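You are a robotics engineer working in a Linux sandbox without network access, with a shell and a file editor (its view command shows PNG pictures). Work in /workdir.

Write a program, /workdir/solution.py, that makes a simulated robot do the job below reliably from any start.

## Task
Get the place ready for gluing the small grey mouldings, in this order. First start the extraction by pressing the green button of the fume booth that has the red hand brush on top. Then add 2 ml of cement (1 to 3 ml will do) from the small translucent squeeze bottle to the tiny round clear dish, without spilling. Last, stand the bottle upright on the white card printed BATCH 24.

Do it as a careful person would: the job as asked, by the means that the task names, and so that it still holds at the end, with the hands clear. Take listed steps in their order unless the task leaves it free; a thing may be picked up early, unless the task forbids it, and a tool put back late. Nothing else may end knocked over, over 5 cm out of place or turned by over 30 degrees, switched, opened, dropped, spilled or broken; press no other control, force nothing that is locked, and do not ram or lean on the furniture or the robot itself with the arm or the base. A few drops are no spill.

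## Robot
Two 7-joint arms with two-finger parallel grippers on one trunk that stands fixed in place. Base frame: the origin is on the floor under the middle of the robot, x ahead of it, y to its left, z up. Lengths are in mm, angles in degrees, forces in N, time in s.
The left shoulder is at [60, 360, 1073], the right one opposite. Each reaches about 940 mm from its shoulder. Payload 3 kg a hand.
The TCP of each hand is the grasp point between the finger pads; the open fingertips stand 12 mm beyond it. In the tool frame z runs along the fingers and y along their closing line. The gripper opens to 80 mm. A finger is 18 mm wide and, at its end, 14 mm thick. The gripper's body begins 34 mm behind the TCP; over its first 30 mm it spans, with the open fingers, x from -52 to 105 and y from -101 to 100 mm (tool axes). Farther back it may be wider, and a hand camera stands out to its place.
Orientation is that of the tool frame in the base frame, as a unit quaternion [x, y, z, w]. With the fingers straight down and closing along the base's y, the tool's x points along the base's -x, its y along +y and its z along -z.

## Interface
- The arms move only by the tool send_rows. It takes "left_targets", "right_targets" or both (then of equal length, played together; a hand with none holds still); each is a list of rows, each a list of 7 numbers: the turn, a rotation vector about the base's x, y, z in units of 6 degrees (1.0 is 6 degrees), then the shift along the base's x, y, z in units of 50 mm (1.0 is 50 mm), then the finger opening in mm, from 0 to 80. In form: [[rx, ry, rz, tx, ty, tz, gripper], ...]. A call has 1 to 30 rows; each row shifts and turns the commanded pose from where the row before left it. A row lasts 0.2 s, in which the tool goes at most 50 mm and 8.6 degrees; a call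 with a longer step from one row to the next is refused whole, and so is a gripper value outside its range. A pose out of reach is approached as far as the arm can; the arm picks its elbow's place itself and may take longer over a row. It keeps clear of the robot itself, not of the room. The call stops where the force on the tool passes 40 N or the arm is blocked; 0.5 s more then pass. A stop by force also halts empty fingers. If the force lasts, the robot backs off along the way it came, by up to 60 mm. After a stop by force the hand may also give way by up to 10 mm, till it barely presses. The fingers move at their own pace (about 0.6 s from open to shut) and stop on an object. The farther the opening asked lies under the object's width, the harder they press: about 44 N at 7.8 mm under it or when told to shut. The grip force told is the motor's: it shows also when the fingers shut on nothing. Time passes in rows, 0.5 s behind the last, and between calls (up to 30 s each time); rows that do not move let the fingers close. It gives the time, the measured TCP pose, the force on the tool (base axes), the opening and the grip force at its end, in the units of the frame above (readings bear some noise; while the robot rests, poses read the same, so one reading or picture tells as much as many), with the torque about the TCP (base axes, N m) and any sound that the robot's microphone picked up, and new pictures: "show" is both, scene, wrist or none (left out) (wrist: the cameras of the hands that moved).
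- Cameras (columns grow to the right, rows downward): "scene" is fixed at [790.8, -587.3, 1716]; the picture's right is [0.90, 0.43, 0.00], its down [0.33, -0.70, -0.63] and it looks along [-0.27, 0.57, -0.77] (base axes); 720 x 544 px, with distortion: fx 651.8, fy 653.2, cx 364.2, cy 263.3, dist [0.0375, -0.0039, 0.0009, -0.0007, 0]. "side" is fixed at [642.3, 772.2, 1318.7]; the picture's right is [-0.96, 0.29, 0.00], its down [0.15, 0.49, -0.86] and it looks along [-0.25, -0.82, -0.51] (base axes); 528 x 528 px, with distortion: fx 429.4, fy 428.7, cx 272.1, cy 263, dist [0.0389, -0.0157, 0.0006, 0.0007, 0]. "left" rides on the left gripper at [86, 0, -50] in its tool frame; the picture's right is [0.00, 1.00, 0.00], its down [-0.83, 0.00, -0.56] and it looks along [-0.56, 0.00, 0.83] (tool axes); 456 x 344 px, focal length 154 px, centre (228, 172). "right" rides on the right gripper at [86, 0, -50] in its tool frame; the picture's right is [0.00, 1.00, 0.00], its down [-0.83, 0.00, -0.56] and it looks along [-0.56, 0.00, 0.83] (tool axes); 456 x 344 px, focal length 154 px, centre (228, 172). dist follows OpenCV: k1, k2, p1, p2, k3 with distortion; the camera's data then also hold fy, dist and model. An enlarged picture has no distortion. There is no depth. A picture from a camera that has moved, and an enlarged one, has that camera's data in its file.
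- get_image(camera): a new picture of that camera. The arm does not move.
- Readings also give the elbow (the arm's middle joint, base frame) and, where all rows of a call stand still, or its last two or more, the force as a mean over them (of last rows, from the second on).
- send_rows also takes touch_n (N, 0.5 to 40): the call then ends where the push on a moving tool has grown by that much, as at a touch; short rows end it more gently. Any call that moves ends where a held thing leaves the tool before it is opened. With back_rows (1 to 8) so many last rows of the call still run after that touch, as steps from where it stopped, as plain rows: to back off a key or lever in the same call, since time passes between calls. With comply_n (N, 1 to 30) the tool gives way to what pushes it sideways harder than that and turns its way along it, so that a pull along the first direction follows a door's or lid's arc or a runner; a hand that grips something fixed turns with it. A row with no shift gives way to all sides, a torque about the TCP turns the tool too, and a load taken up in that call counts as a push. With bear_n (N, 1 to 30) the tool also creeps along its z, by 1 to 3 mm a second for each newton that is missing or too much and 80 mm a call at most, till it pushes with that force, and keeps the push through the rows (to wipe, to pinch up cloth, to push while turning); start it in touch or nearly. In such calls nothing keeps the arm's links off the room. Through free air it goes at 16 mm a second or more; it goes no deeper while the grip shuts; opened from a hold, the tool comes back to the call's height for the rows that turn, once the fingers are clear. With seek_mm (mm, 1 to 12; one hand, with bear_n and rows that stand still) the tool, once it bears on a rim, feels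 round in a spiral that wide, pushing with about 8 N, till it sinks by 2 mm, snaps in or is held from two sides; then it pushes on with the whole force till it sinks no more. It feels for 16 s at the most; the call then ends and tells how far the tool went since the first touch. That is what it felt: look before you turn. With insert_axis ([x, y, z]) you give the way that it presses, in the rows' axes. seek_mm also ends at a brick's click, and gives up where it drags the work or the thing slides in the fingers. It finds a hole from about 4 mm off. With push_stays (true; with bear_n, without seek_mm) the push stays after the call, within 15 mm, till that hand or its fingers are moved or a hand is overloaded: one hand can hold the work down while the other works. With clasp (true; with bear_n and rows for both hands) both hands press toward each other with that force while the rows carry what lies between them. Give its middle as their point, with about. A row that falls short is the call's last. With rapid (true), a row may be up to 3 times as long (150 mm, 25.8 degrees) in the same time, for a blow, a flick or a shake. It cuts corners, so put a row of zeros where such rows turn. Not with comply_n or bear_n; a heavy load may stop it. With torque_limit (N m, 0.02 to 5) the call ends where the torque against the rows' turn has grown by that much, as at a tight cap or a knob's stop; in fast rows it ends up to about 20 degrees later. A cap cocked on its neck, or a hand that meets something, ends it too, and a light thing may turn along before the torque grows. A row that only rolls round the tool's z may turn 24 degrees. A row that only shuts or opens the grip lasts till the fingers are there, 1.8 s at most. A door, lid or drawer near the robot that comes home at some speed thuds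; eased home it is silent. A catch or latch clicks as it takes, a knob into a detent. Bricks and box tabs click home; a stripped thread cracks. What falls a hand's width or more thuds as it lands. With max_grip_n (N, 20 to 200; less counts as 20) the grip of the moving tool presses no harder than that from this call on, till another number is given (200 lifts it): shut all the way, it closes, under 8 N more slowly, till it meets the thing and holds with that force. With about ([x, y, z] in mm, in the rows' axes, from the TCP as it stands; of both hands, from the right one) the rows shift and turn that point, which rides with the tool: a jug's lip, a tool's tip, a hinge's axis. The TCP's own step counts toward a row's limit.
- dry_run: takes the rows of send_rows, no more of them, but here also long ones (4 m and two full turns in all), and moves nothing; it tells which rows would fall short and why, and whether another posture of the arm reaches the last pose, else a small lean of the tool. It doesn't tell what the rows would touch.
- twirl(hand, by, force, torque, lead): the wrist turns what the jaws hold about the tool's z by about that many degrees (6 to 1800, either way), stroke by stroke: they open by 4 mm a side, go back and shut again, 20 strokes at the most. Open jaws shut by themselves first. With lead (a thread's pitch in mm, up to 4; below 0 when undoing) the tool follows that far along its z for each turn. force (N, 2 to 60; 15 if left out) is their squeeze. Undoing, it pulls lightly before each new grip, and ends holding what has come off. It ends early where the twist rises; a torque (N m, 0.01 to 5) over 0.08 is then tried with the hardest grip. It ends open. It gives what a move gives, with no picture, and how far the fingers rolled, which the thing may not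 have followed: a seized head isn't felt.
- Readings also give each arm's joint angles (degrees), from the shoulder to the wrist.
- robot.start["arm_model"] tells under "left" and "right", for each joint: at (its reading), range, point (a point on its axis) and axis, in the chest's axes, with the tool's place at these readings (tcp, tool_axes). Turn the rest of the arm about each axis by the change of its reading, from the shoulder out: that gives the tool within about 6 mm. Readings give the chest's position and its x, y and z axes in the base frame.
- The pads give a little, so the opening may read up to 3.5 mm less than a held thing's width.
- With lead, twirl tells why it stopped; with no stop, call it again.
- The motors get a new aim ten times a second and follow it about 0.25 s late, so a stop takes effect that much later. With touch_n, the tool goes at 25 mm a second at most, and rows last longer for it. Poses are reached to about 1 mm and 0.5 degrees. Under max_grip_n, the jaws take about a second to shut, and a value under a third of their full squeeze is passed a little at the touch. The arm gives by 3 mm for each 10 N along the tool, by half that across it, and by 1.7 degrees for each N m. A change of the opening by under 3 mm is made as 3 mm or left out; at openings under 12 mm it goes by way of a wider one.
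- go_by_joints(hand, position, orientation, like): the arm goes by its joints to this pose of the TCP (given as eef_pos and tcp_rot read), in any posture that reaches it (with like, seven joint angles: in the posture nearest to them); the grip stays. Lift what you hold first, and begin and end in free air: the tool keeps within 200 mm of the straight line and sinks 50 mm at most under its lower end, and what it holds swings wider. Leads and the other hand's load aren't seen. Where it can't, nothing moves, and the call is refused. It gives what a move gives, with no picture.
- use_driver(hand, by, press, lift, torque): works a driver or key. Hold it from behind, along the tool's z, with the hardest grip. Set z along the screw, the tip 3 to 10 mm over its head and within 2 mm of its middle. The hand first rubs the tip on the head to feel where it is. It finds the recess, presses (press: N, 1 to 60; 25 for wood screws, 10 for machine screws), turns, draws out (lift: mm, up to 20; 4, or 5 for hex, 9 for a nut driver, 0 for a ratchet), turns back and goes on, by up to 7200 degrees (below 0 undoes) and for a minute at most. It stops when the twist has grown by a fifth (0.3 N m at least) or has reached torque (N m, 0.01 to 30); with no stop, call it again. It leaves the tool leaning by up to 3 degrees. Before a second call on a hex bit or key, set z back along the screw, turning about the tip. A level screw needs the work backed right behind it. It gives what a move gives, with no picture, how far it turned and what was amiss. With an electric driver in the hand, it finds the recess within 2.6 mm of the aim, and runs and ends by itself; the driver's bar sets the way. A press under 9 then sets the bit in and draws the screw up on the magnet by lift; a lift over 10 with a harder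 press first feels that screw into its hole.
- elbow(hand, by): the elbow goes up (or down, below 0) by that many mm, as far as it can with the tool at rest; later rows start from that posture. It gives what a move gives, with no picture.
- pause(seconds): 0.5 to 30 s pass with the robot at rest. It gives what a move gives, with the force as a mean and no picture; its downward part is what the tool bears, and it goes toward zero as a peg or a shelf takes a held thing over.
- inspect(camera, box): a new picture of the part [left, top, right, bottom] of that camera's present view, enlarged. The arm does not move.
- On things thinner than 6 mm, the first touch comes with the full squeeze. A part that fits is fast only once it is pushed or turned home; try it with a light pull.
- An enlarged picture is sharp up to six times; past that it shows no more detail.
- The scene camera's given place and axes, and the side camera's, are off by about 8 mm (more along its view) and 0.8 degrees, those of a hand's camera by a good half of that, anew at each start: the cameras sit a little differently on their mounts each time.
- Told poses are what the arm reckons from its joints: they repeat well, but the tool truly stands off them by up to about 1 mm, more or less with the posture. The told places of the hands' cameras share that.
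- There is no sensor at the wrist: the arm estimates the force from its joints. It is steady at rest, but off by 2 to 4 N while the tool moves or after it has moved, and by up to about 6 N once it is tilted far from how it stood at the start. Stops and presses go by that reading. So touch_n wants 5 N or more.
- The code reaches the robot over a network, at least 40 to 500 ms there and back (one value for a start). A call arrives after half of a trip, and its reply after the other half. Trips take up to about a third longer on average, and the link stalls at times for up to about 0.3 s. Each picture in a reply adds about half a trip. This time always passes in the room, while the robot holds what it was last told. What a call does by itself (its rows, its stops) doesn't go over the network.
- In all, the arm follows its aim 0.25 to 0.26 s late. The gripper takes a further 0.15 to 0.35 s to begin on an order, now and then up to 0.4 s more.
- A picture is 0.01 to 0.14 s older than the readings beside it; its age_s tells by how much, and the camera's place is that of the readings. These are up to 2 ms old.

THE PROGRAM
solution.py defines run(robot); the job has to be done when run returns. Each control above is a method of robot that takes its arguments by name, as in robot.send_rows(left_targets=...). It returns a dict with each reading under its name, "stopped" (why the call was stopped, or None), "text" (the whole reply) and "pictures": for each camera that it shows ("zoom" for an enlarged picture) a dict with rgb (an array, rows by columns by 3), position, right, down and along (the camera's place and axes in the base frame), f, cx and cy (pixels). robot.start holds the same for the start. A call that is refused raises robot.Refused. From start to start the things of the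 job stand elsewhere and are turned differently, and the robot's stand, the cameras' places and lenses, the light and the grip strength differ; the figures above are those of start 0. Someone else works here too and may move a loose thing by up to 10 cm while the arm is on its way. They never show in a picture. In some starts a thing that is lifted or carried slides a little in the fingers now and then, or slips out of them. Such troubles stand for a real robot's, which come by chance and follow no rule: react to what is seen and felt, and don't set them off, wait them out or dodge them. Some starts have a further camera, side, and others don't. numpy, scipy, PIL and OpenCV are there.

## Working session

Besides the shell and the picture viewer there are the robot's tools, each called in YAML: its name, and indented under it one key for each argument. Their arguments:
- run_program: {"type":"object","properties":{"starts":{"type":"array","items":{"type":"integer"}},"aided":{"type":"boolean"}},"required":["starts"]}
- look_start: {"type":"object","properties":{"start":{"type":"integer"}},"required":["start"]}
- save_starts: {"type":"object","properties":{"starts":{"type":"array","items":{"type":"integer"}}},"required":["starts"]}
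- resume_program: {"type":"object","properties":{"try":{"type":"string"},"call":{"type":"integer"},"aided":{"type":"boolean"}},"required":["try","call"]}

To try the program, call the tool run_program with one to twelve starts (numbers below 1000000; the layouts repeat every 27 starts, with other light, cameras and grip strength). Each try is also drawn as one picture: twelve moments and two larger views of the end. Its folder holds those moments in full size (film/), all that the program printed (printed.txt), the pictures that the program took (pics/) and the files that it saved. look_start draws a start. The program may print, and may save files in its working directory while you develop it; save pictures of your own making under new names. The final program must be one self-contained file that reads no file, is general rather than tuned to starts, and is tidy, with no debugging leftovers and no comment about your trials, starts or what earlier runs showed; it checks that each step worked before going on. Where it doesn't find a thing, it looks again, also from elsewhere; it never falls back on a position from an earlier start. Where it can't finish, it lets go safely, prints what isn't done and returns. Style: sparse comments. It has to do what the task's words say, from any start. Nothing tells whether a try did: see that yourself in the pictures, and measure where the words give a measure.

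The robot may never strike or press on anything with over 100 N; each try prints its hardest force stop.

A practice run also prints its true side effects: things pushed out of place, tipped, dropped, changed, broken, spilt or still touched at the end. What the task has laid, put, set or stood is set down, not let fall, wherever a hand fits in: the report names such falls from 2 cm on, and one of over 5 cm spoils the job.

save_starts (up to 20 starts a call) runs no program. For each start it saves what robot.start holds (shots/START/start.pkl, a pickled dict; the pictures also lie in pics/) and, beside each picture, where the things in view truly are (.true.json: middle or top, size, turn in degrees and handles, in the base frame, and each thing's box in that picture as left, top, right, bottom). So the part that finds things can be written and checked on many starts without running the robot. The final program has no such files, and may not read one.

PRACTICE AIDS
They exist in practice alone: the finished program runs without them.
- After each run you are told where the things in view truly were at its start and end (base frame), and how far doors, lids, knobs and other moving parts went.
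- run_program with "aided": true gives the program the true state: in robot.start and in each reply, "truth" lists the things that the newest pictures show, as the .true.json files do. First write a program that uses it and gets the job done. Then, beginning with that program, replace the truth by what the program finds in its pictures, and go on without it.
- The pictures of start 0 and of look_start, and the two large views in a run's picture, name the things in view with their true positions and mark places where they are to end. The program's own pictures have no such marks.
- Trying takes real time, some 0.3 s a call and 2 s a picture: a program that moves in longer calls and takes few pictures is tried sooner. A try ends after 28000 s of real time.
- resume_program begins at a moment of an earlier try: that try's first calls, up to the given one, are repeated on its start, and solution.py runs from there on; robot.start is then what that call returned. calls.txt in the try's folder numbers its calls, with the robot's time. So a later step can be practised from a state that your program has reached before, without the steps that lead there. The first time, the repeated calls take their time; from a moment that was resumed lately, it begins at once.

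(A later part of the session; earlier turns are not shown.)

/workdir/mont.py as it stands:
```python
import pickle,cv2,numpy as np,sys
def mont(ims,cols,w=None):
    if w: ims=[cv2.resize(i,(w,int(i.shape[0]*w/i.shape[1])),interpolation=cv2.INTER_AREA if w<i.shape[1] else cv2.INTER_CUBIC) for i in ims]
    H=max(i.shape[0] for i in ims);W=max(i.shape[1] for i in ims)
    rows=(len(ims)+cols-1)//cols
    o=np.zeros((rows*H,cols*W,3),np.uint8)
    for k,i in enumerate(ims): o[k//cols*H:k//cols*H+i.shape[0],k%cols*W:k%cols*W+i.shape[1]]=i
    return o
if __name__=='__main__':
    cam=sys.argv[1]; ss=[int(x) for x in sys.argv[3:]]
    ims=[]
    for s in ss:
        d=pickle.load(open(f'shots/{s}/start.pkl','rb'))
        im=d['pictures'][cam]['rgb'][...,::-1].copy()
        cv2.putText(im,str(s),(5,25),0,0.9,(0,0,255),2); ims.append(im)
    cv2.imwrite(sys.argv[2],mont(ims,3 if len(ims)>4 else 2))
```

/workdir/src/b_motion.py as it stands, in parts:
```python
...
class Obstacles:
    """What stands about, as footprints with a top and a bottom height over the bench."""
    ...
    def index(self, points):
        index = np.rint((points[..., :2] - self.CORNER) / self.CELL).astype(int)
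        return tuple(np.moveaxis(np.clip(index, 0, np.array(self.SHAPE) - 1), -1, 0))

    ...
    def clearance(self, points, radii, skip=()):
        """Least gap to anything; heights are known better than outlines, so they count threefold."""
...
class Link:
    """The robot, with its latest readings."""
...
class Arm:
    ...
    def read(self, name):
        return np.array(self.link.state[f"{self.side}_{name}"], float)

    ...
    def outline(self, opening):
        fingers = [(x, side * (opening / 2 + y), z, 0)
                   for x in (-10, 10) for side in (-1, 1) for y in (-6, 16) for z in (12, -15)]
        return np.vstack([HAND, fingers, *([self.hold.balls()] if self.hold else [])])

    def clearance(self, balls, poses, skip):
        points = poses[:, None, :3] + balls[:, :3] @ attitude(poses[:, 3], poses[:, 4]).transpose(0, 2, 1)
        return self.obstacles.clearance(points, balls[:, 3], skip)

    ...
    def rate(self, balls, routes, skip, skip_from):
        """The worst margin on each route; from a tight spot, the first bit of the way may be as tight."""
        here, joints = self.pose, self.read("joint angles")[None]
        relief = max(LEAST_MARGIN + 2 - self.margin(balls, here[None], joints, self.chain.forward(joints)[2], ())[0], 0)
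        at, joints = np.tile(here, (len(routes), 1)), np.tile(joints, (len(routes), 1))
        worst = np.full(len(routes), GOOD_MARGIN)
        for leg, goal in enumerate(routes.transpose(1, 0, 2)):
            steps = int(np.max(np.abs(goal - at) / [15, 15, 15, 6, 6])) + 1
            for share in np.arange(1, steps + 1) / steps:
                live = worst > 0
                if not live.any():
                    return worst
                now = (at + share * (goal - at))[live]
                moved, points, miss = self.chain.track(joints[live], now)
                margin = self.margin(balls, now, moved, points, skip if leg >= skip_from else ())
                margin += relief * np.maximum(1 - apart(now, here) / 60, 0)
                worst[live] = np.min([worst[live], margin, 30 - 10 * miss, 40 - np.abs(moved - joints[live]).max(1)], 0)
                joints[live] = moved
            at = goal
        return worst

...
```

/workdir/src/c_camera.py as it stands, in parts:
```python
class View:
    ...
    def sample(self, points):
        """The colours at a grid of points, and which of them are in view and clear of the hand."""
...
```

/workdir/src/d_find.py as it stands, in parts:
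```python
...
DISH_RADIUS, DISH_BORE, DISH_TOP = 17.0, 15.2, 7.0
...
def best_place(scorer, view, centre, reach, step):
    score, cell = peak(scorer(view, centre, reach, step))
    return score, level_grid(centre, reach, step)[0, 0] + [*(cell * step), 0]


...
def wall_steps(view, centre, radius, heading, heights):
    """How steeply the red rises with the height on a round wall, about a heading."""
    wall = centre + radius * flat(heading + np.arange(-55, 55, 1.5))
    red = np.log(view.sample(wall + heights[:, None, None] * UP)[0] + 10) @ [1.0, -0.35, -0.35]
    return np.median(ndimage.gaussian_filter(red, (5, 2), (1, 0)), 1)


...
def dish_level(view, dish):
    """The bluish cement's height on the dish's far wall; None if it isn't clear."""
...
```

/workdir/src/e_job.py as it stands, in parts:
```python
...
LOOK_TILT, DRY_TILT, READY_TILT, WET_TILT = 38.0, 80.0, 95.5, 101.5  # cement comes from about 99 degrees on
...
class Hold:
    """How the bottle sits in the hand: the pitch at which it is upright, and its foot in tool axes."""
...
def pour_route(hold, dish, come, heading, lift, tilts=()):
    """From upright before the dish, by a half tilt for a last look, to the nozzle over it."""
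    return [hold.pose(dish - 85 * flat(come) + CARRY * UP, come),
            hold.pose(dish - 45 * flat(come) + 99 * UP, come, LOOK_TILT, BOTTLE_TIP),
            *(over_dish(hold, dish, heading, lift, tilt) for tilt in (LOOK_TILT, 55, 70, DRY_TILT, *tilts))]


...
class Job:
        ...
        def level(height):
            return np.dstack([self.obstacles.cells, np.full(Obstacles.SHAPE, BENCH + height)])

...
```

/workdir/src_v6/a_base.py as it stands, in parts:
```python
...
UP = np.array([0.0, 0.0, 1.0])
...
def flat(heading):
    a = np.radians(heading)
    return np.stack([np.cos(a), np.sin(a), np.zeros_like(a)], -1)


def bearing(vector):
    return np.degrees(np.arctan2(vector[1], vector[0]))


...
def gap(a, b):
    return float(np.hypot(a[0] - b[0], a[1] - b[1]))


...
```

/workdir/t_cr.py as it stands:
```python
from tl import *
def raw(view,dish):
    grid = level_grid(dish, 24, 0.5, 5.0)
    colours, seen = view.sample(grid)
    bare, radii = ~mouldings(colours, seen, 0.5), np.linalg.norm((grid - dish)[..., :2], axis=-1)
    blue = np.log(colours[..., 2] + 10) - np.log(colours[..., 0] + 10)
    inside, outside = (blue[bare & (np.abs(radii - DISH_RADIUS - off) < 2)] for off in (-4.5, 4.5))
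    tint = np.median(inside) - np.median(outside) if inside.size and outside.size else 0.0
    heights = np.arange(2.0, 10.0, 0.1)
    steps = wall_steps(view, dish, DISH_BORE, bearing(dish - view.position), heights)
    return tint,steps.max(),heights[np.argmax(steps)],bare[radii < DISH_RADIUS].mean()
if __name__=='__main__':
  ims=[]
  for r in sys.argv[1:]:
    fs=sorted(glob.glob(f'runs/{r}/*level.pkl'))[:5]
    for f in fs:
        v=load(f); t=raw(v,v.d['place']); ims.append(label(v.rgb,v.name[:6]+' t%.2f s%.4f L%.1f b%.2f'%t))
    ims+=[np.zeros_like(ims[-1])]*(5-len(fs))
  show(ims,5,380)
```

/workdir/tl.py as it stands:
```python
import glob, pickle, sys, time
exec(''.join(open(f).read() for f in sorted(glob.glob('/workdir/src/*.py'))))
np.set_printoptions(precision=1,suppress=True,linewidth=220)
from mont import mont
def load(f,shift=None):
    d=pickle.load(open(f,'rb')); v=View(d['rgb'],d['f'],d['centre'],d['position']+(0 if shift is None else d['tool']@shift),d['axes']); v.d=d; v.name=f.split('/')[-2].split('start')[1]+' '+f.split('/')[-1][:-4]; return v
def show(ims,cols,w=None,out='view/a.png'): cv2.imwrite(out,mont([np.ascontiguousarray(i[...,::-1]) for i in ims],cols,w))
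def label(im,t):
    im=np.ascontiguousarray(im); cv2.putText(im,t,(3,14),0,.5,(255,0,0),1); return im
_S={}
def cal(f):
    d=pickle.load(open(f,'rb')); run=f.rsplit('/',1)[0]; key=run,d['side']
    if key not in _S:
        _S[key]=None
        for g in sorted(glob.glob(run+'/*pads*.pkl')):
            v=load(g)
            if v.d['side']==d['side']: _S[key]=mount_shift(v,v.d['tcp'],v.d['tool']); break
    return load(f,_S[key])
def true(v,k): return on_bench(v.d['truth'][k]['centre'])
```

```bash
cd /workdir && cat > t_nw5.py <<'EOF'
from tl import *
d=pickle.load(open(sys.argv[1],'rb'))
class R: start=d['start']
link=Link(R); link.state.update(d['state']); o=Obstacles(); o.layers=d['layers']; arm=Arm(link,d['side'],o)
h=d['hold']; arm.hold=Hold(h['pitch'],h['foot']); dish=d['places']['dish']
print(arm.pose,arm.read('joint angles'),h['pitch'],h['foot'],d['places']); balls=arm.outline(38)
tilts=(90,READY_TILT,102)
for hd in range(0,360,10):
  for lift in (2,8,12):
    plan=np.array(pour_route(arm.hold,dish,hd,hd,lift,tilts))
    cl={n:arm.clearance(balls,plan[2:],[m for m in o.layers if m!=n]).min().round(0) for n in o.layers}
    if min(cl.values())>-8: print(hd,lift,{n:float(c) for n,c in cl.items() if c<10},'pre',[arm.clearance(balls,np.array(pour_route(arm.hold,dish,hd+s,hd,lift,tilts))[:2],()).min().round(0).item() for s in (0,-35,35,-70,70)])
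im=np.full((*Obstacles.SHAPE,3),255,np.uint8)
for n,c in zip(o.layers,[(0,0,0),(200,200,200),(120,120,0),(0,120,120),(120,0,120),(255,200,0),(0,0,255),(255,0,0),(0,255,0),(0,255,255),(255,0,255)]):
    im[o.layers[n][0]==0]=c; print(n,c,o.layers[n][1:])
for n in ('booth',): im[o.layers[n][0]==0]=(60,60,60)
i,j=o.index(dish); show([cv2.resize(im[i-110:i+70,j-130:j+130][::-1,::-1],None,fx=4,fy=4,interpolation=0)],1)
EOF
python t_nw5.py runs/069_start330/noway.dat
```

```text
[596.1  59.2 807.3 -90.2  66.1] [ -2.7  41.5  20.7 113.7  83.7  50.9  29.8] 65.87478731563223 [-35.1  -0.2  14.6] {'bottle': array([596.6,  58.8, 750. ]), 'card': array([362.6, 235. , 750. ]), 'dish': array([784.3, 254.2, 750. ])}
40 2 {'booth': -1.0, 'lintel': 1.0, 'tray': 9.0, 'clutter': 0.0} pre [28.0, 28.0, 28.0, 0.0, -2.0]
40 8 {'booth': -1.0, 'lintel': 0.0, 'tray': 9.0, 'clutter': 7.0} pre [28.0, 28.0, 28.0, 0.0, -2.0]
40 12 {'booth': -1.0, 'lintel': -0.0, 'tray': 9.0} pre [28.0, 28.0, 28.0, 0.0, -2.0]
50 2 {'tray': 0.0, 'clutter': 0.0} pre [28.0, 28.0, 28.0, 0.0, -32.0]
50 8 {'tray': 0.0, 'clutter': 6.0} pre [28.0, 28.0, 28.0, 0.0, -32.0]
50 12 {'tray': 4.0} pre [28.0, 28.0, 28.0, 0.0, -32.0]
60 2 {'tray': 0.0, 'clutter': 0.0} pre [28.0, 28.0, 28.0, 24.0, -56.0]
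60 8 {'tray': 0.0, 'clutter': 6.0} pre [28.0, 28.0, 28.0, 24.0, -56.0]
60 12 {'tray': 4.0} pre [28.0, 28.0, 28.0, 24.0, -56.0]
70 2 {'tray': 0.0, 'clutter': 0.0} pre [28.0, 28.0, 13.0, 28.0, -56.0]
70 8 {'tray': 0.0} pre [28.0, 28.0, 13.0, 28.0, -56.0]
70 12 {'tray': 4.0} pre [28.0, 28.0, 13.0, 28.0, -56.0]
80 2 {'tray': 0.0, 'clutter': 0.0} pre [28.0, 28.0, -17.0, 28.0, -56.0]
80 8 {'tray': 0.0} pre [28.0, 28.0, -17.0, 28.0, -56.0]
80 12 {'tray': 4.0} pre [28.0, 28.0, -17.0, 28.0, -56.0]
90 2 {'tray': 0.0, 'clutter': 3.0} pre [28.0, 28.0, -44.0, 28.0, -56.0]
90 8 {'tray': 0.0} pre [28.0, 28.0, -44.0, 28.0, -56.0]
90 12 {'tray': 4.0} pre [28.0, 28.0, -44.0, 28.0, -56.0]
100 2 {'tray': 0.0} pre [28.0, 28.0, -56.0, 28.0, -56.0]
100 8 {'tray': 0.0} pre [28.0, 28.0, -56.0, 28.0, -56.0]
100 12 {'tray': 4.0} pre [28.0, 28.0, -56.0, 28.0, -56.0]
110 2 {'tray': 0.0, 'clutter': 7.0} pre [-2.0, 28.0, -56.0, 28.0, -56.0]
110 8 {'tray': 0.0} pre [-2.0, 28.0, -56.0, 28.0, -56.0]
110 12 {'tray': 4.0} pre [-2.0, 28.0, -56.0, 28.0, -56.0]
230 2 {'booth': 0.0, 'tray': 0.0, 'clutter': 0.0} pre [-30.0, -56.0, -31.0, -56.0, 0.0]
230 8 {'booth': 0.0, 'lintel': 9.0, 'tray': 0.0} pre [-30.0, -56.0, -31.0, -56.0, 0.0]
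230 12 {'booth': 0.0, 'lintel': 8.0, 'tray': 0.0} pre [-30.0, -56.0, -31.0, -56.0, 0.0]
240 2 {'booth': 0.0, 'tray': 0.0, 'clutter': 0.0} pre [-14.0, -44.0, -31.0, -56.0, 0.0]
240 8 {'booth': 0.0, 'tray': 0.0, 'clutter': 6.0} pre [-14.0, -44.0, -31.0, -56.0, 0.0]
240 12 {'booth': 0.0, 'tray': 0.0} pre [-14.0, -44.0, -31.0, -56.0, 0.0]
250 2 {'booth': 0.0, 'tray': 0.0, 'clutter': 0.0} pre [-29.0, -31.0, -25.0, -56.0, 0.0]
250 8 {'booth': 0.0, 'tray': 0.0, 'clutter': 6.0} pre [-29.0, -31.0, -25.0, -56.0, 0.0]
250 12 {'booth': 0.0, 'tray': 0.0} pre [-29.0, -31.0, -25.0, -56.0, 0.0]
260 2 {'tray': 0.0, 'clutter': 0.0} pre [-31.0, -31.0, 0.0, -56.0, 0.0]
260 8 {'tray': 0.0, 'clutter': 6.0} pre [-31.0, -31.0, 0.0, -56.0, 0.0]
260 12 {'tray': 0.0} pre [-31.0, -31.0, 0.0, -56.0, 0.0]
270 2 {'tray': 0.0, 'clutter': 0.0} pre [-31.0, -23.0, 0.0, -56.0, 0.0]
270 8 {'tray': 0.0, 'clutter': 6.0} pre [-31.0, -23.0, 0.0, -56.0, 0.0]
270 12 {'tray': 0.0} pre [-31.0, -23.0, 0.0, -56.0, 0.0]
280 2 {'tray': 0.0, 'clutter': 0.0} pre [-31.0, -23.0, 0.0, -32.0, 24.0]
280 8 {'tray': 0.0, 'clutter': 6.0} pre [-31.0, -23.0, 0.0, -32.0, 24.0]
280 12 {'tray': 0.0} pre [-31.0, -23.0, 0.0, -32.0, 24.0]
290 2 {'tray': 0.0, 'clutter': 0.0} pre [-12.0, -31.0, 0.0, -31.0, 28.0]
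290 8 {'tray': 0.0, 'clutter': 6.0} pre [-12.0, -31.0, 0.0, -31.0, 28.0]
290 12 {'tray': 0.0} pre [-12.0, -31.0, 0.0, -31.0, 28.0]
300 2 {'tray': 0.0, 'clutter': 0.0} pre [0.0, -31.0, 0.0, -30.0, 28.0]
300 8 {'tray': 0.0, 'clutter': 6.0} pre [0.0, -31.0, 0.0, -30.0, 28.0]
300 12 {'tray': 0.0} pre [0.0, -31.0, 0.0, -30.0, 28.0]
310 2 {'lintel': 9.0, 'tray': 0.0, 'clutter': 3.0} pre [0.0, -31.0, 12.0, -14.0, 28.0]
310 8 {'lintel': 8.0, 'tray': 0.0, 'clutter': 6.0} pre [0.0, -31.0, 12.0, -14.0, 28.0]
310 12 {'lintel': 7.0, 'tray': 0.0} pre [0.0, -31.0, 12.0, -14.0, 28.0]
320 2 {'lintel': -3.0, 'tray': 0.0, 'clutter': 0.0} pre [0.0, -25.0, 28.0, -29.0, 28.0]
320 8 {'lintel': -4.0, 'tray': 0.0} pre [0.0, -25.0, 28.0, -29.0, 28.0]
320 12 {'lintel': -5.0, 'tray': 0.0} pre [0.0, -25.0, 28.0, -29.0, 28.0]
robot (0, 0, 0) (390, -750.0)
booth (200, 200, 200) (315.0, -750.0)
lintel (120, 120, 0) (315.0, 240.0)
sill (0, 120, 120) (24, -750.0)
tray (120, 0, 120) (28, -750.0)
bin (255, 200, 0) (85, -750.0)
unseen (0, 0, 255) (90, -750.0)
dish (255, 0, 0) (8.0, -750.0)
clutter (0, 255, 0) (12, -750.0)
```

View /workdir/view/a.png

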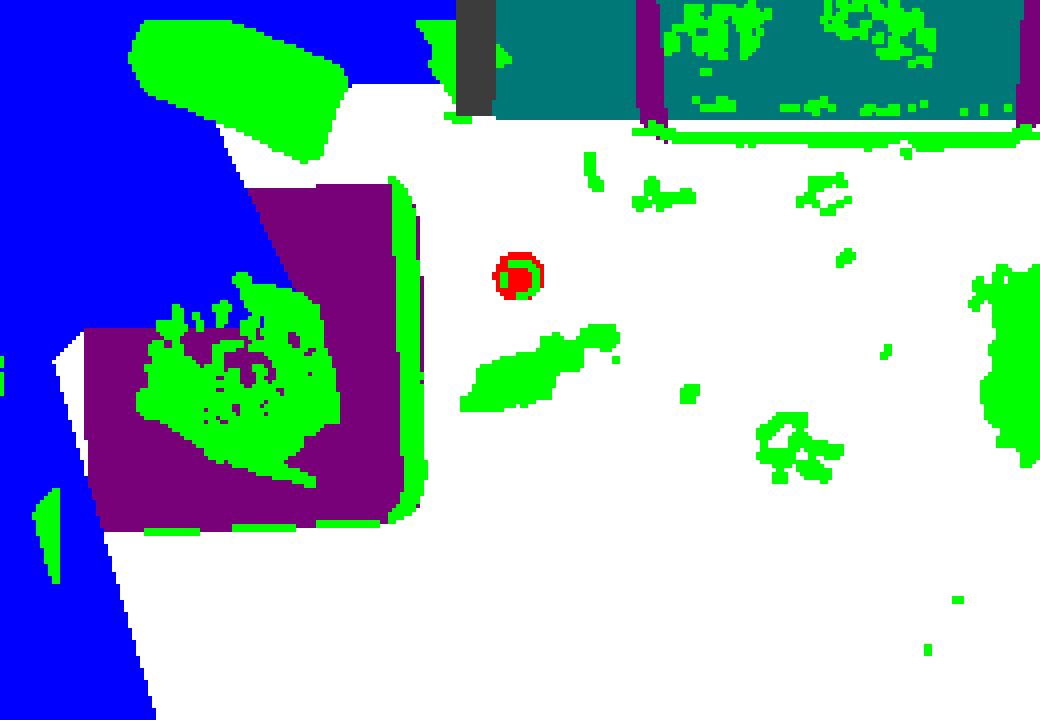

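```bash
cd /workdir && python - <<'EOF'
import json,glob
seen={}
for f in glob.glob('shots/*/pics/*.true.json')+glob.glob('shots/*/*.true.json'):
    T=json.load(open(f)); T=T['things'] if isinstance(T,dict) else T
    for t in T:
        if any(k in t['name'] for k in ('tray','bin','box','light','heap','moulding')): seen.setdefault(t['name'],set()).add((tuple(t.get('size',())),t.get('centre',t.get('top',[0,0,0]))[2]))
for k,v in seen.items(): print(k,sorted(v)[:4])
EOF
```

```text
big blue parts bin [((235.0, 365.0, 80.0), 790.0)]
black-headed moulding [((18.0, 13.0, 7.0), 754.0)]
plain-headed moulding [((18.0, 13.0, 7.0), 754.0)]
plate moulding [((12.0, 13.0, 5.0), 752.0)]
small moulding [((6.0, 7.0, 4.0), 752.0), ((7.0, 8.0, 4.0), 752.0)]
square yellow-rimmed tray [((255.0, 260.0, 20.0), 760.0)]
beige tray of sorted mouldings [((200.0, 230.0, 18.0), 759.0)]
```

```bash
cd /workdir && cat > t_dw2.py <<'EOF'
from tl import *
from t_cr import raw
ims=[]; H=np.arange(-2,14,.04)
for r in sys.argv[1:]:
  fs=sorted(glob.glob(f'runs/{r}/*level.pkl')); vs=[v for v in map(load,fs) if dish_level(v,v.d['place'])]
  for v in (vs[0],vs[1],vs[-1]):
    c=v.d['place']; hd=bearing(c-v.position); w=c+DISH_BORE*flat(hd+np.arange(-80,80,.8)); col=v.sample(w+H[:,None,None]*UP)[0]
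    lo,hi=np.percentile(col,(1,97)); im=np.ascontiguousarray(np.clip((col-lo)/(hi-lo)*255,0,255).astype(np.uint8)[::-1])
    hh=np.arange(-2,14,.1); st=wall_steps(v,c,DISH_BORE,hd,hh)
    cv2.polylines(im,[np.int32(np.c_[100+st*8000,len(H)-1-(hh+2)/.04])],False,(255,0,0),1)
    for h in range(0,14,2): cv2.putText(im,str(h),(0,int(len(H)-1-(h+2)/.04)),0,.4,(255,255,0))
    p=v.position-c; el=np.degrees(np.arctan2(p[2]-5,np.hypot(p[0],p[1])+15))
    ims.append(label(im,v.name[:6]+' L%.1f el%.0f'%(dish_level(v,c),el)))
show(ims,9,200)
EOF
python t_dw2.py 069_start332 069_start326 069_start328 069_start329 069_start331 059_start151 059_start147 060_start166 060_start168
```

```text
(no output)
```

View /workdir/view/a.png

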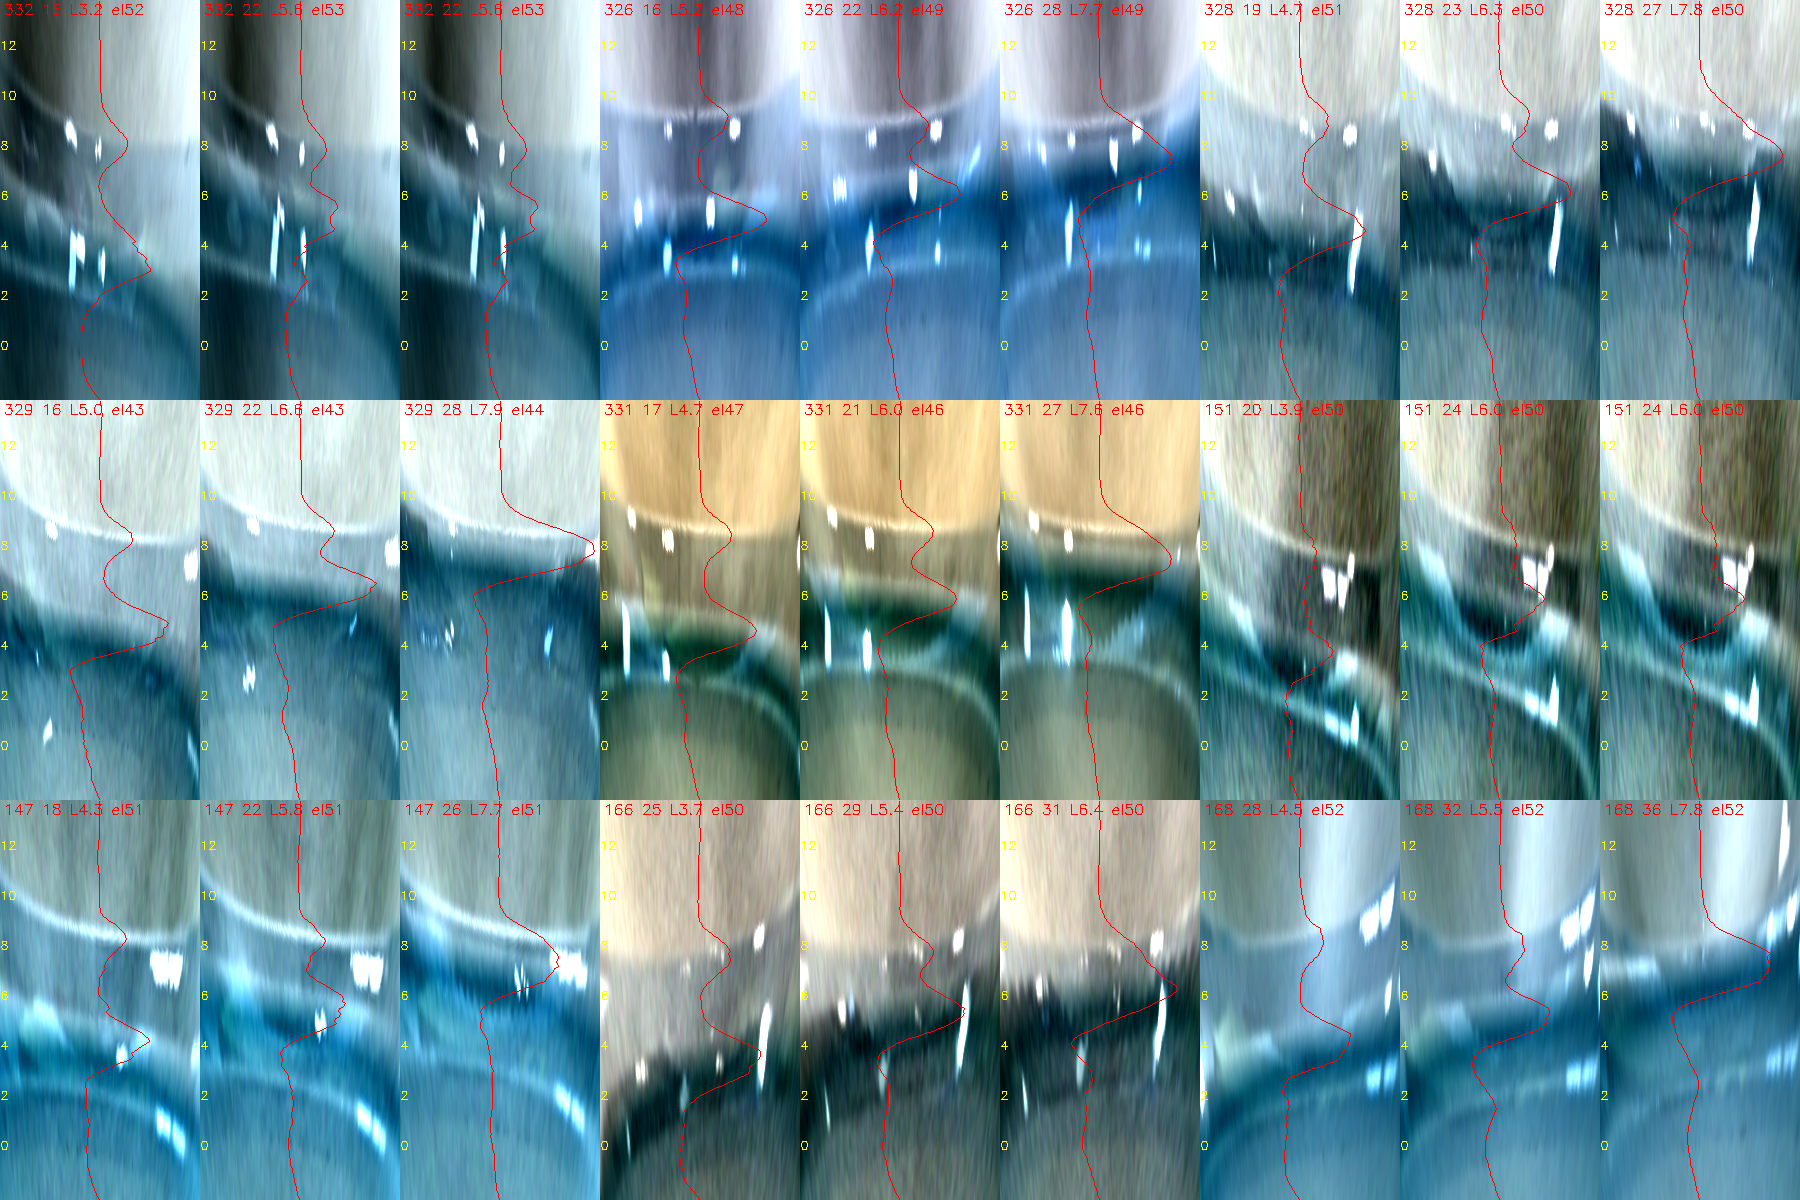

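```bash
cd /workdir && cat > t_dg.py <<'EOF'
from tl import *
import re
def centre(v,dish): return best_place(partial(round_scores,[(DISH_TOP,DISH_RADIUS)]),v,dish,DISH_RADIUS+5,0.15)
def level(v,c):
    heights = np.arange(2.0, 10.0, 0.1)
    steps = wall_steps(v, c, DISH_BORE, bearing(c - v.position), heights)
    return heights[np.argmax(steps)],steps.max()
F0=[];F1=[]
for r in sorted(glob.glob('runs/0[5-9]*')):
    if int(r[5:8])<56: continue
    fs=sorted(glob.glob(r+'/*level.pkl'))
    vs=[v for v in map(load,fs)]
    if len(vs)<2 or not dish_level(vs[0],vs[0].d['place']): continue
    old=[dish_level(v,v.d['place']) for v in vs]
    cs=[centre(v,v.d['place']) for v in vs]; c0=cs[0][1]
    new=[level(v,c0) for v,o in zip(vs,old) if o]; each=[level(v,c[1])[0] for v,o,c in zip(vs,old,cs) if o]
    print(r[5:],'%.2f'%cs[0][0],(c0-vs[0].d['place'])[:2],'dc%.1f'%max(gap(c[1],c0) for c in cs),'old',np.array([o for o in old if o]),'new',np.array([n[0] for n in new]),'each',np.array(each),'s%.4f'%min(n[1] for n in new))
    F0.append(old[0]);F1.append(new[0][0])
print(np.mean(F0),np.std(F0),np.mean(F1),np.std(F1))
EOF
python t_dg.py
```

```text
056_start110 0.70 [-0.1 -0.3] dc0.2 old [4.9 6.4 6.8 7.2 7.9] new [4.7 6.2 6.5 7.  7.7] each [4.7 6.  6.5 6.9 7.4] s0.0079
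056_start83 0.32 [-0.2 -0.1] dc1.7 old [4.2 5.9 6.2 6.9] new [4.1 5.8 6.2 6.9] each [4.1 5.8 6.2 8.5] s0.0078
057_start143 0.56 [0.5 0.1] dc0.3 old [4.1 5.8] new [4.1 5.8] each [4.1 5.7] s0.0067
057_start144 0.68 [-0.7 -0.1] dc0.3 old [4.6 6.4 7.3] new [4.4 6.  7. ] each [4.4 6.3 7.1] s0.0071
058_start143 0.59 [-0.   0.1] dc0.3 old [4.3 6.3] new [4.2 6.3] each [4.2 6.4] s0.0067
058_start144 0.66 [-0.2 -0.4] dc0.2 old [4.8 6.6 5.9 6.9] new [4.4 6.2 6.2 7.2] each [4.4 6.3 6.  7.1] s0.0068
058_start145 0.57 [-0.6 -0.6] dc0.4 old [5.3] new [4.7] each [4.7] s0.0058
058_start146 0.46 [0.4 0.9] dc0.1 old [4.4 5.7 7.1] new [4.8 6.7 7.9] each [4.8 6.7 7.9] s0.0094
059_start147 0.49 [-0.5  0.6] dc0.2 old [4.3 5.8 6.6 7.7] new [4.3 5.5 6.4 7.3] each [4.3 5.6 6.3 7.2] s0.0062
059_start148 0.49 [ 0.4 -0.5] dc0.5 old [5.  5.1 6.5 6.8 7.3 8.3] new [4.4 4.5 6.2 6.5 7.  7.7] each [4.4 4.5 5.9 6.4 6.8 7.3] s0.0072
059_start150 0.38 [-0.5  0.3] dc1.7 old [4.8 6.6 7.1 7.1 7.8] new [5.2 6.9 7.4 7.4 8.2] each [5.2 6.3 6.  7.5 9.1] s0.0071
059_start151 0.43 [-0.9  0.6] dc0.4 old [3.9 6. ] new [4.2 6.1] each [4.2 5.7] s0.0061
059_start152 0.55 [ 0.4 -0.9] dc0.3 old [5.  6.6 7.3 7.7] new [4.4 5.8 6.6 7. ] each [4.4 5.5 6.3 6.7] s0.0083
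059_start154 0.54 [-0.2 -0.3] dc0.6 old [4.6 4.4 5.8 7.6] new [4.2 4.  5.5 7.1] each [4.2 4.2 5.8 7.6] s0.0052
060_start155 0.55 [-0.2 -0.2] dc0.4 old [4.5 5.8 6.6 6.7 7.5] new [4.2 5.6 6.3 6.4 7.3] each [4.2 5.5 6.  6.5 7.4] s0.0059
060_start156 0.53 [-0.6  0.5] dc0.5 old [4.1 5.7 6.1 6.9] new [4.6 6.3 6.7 7.5] each [4.6 6.4 6.6 7.4] s0.0092
060_start157 0.77 [0.2 0.1] dc0.3 old [4.8 6.3 6.4 6.8 7.7] new [4.6 6.1 6.2 6.6 7.4] each [4.6 6.  6.3 6.7 7.5] s0.0079
060_start159 0.57 [-0.6  0. ] dc0.4 old [4.5 6.2 6.8 7. ] new [4.2 5.7 6.7 7.1] each [4.2 5.9 6.9 7.1] s0.0061
060_start160 0.62 [ 0.7 -0.7] dc0.5 old [5.1 5.9 6.8 7.  7.6] new [5.  5.9 6.8 7.2 7.7] each [5.  6.1 6.7 7.2 7.9] s0.0060
060_start161 0.51 [ 0.  -0.4] dc1.4 old [4.  4.5 5.9 6.1 6.8 7.4] new [4.4 4.7 6.1 6.3 7.  7.5] each [4.4 4.5 6.5 6.9 8.7 8.8] s0.0084
060_start162 0.56 [-0.3 -0.4] dc0.2 old [4.2 5.2 5.7 6.  6.5 6.9] new [4.7 5.6 6.1 6.5 7.  7.4] each [4.7 5.8 6.3 6.5 7.  7.4] s0.0074
060_start164 0.51 [-0.1  0.9] dc0.2 old [5.2 7.  7.6 8. ] new [4.4 6.1 6.9 7.3] each [4.4 6.1 6.7 7.4] s0.0087
060_start166 0.35 [-1.4  0.4] dc1.4 old [3.7 5.4 6.4] new [4.4 6.4 6.7] each [4.4 5.6 8.6] s0.0063
060_start167 0.62 [-0.3 -0.3] dc0.2 old [5.1 6.8 7.2 7.6] new [4.8 6.6 6.8 7.2] each [4.8 6.5 6.9 7.4] s0.0091
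060_start168 0.61 [ 0.8 -0.2] dc0.2 old [4.5 5.5 6.5 7.8] new [4.6 5.9 7.  7.9] each [4.6 5.8 6.8 7.9] s0.0072
060_start169 0.73 [-0.4 -0.1] dc0.4 old [4.9 4.8 6.  7.2 7.3 7.9] new [4.8 4.6 6.  7.  7.  7.6] each [4.8 4.8 6.1 7.  7.3 7.8] s0.0070
063_start162 0.54 [-0.5 -0.6] dc0.3 old [3.4 4.9 5.4 5.3] new [4.3 5.9 6.4 6.3] each [4.3 5.6 6.1 6. ] s0.0079
063_start167 0.68 [-0.6 -0.4] dc0.3 old [5.5 7.  7.5 8. ] new [4.8 6.4 6.8 7.4] each [4.8 6.3 6.6 7.2] s0.0094
064_start171 0.61 [-0.  -0.1] dc0.5 old [4.6 6.2 6.6 6.8 7.8] new [4.4 6.  6.5 6.6 7.6] each [4.4 6.3 6.5 7.  7.6] s0.0068
064_start172 0.69 [ 0.3 -0.1] dc0.2 old [4.6 6.1 6.8 7.  7.5] new [4.3 6.  6.8 7.  7.4] each [4.3 5.7 6.6 7.  7.5] s0.0065
064_start173 0.42 [0.  0.2] dc0.7 old [4.6 6.1 6.3 6.8 6.3 7.5] new [4.9 6.3 6.5 7.  6.4 7.6] each [4.9 6.  6.7 7.1 6.7 7.3] s0.0078
064_start174 0.58 [ 0.2 -0. ] dc0.5 old [4.  5.3 6.5] new [4.3 5.5 6.7] each [4.3 5.9 6.8] s0.0064
065_start171 0.52 [ 0.  -0.1] dc0.4 old [4.4 6.1 7.2] new [4.3 5.9 7.1] each [4.3 5.8 6.6] s0.0059
065_start175 0.62 [0.3 0. ] dc0.2 old [4.8 6.8 7.1 7.9] new [4.4 6.4 6.7 7.6] each [4.4 6.6 6.9 7.7] s0.0067
069_start326 0.69 [-0.1  0.7] dc0.7 old [5.2 6.2 6.7 6.9 7.7] new [4.4 5.5 5.9 6.3 6.9] each [4.4 6.2 6.1 6.6 7.1] s0.0078
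069_start328 0.56 [ 0.4 -0.1] dc0.3 old [4.7 6.3 7.  7.8] new [4.6 6.1 6.7 7.4] each [4.6 6.  6.4 7.1] s0.0086
069_start329 0.62 [0.1 0.8] dc0.4 old [5.  6.6 7.1 7.4 7.9] new [4.9 6.6 7.1 7.4 8. ] each [4.9 6.2 6.7 7.4 7.9] s0.0092
069_start331 0.55 [0.3 0.6] dc0.6 old [4.7 6.  6.5 7.1 7.6] new [4.4 5.6 6.2 6.5 7.2] each [4.4 5.5 6.  7.  7.8] s0.0071
069_start332 0.48 [ 1.  -0.1] dc0.4 old [3.2 5.6] new [4.2 5.5] each [4.2 5.1] s0.0069
4.551282051282053 0.5012148292523471 4.487179487179489 0.26523283160996436
```

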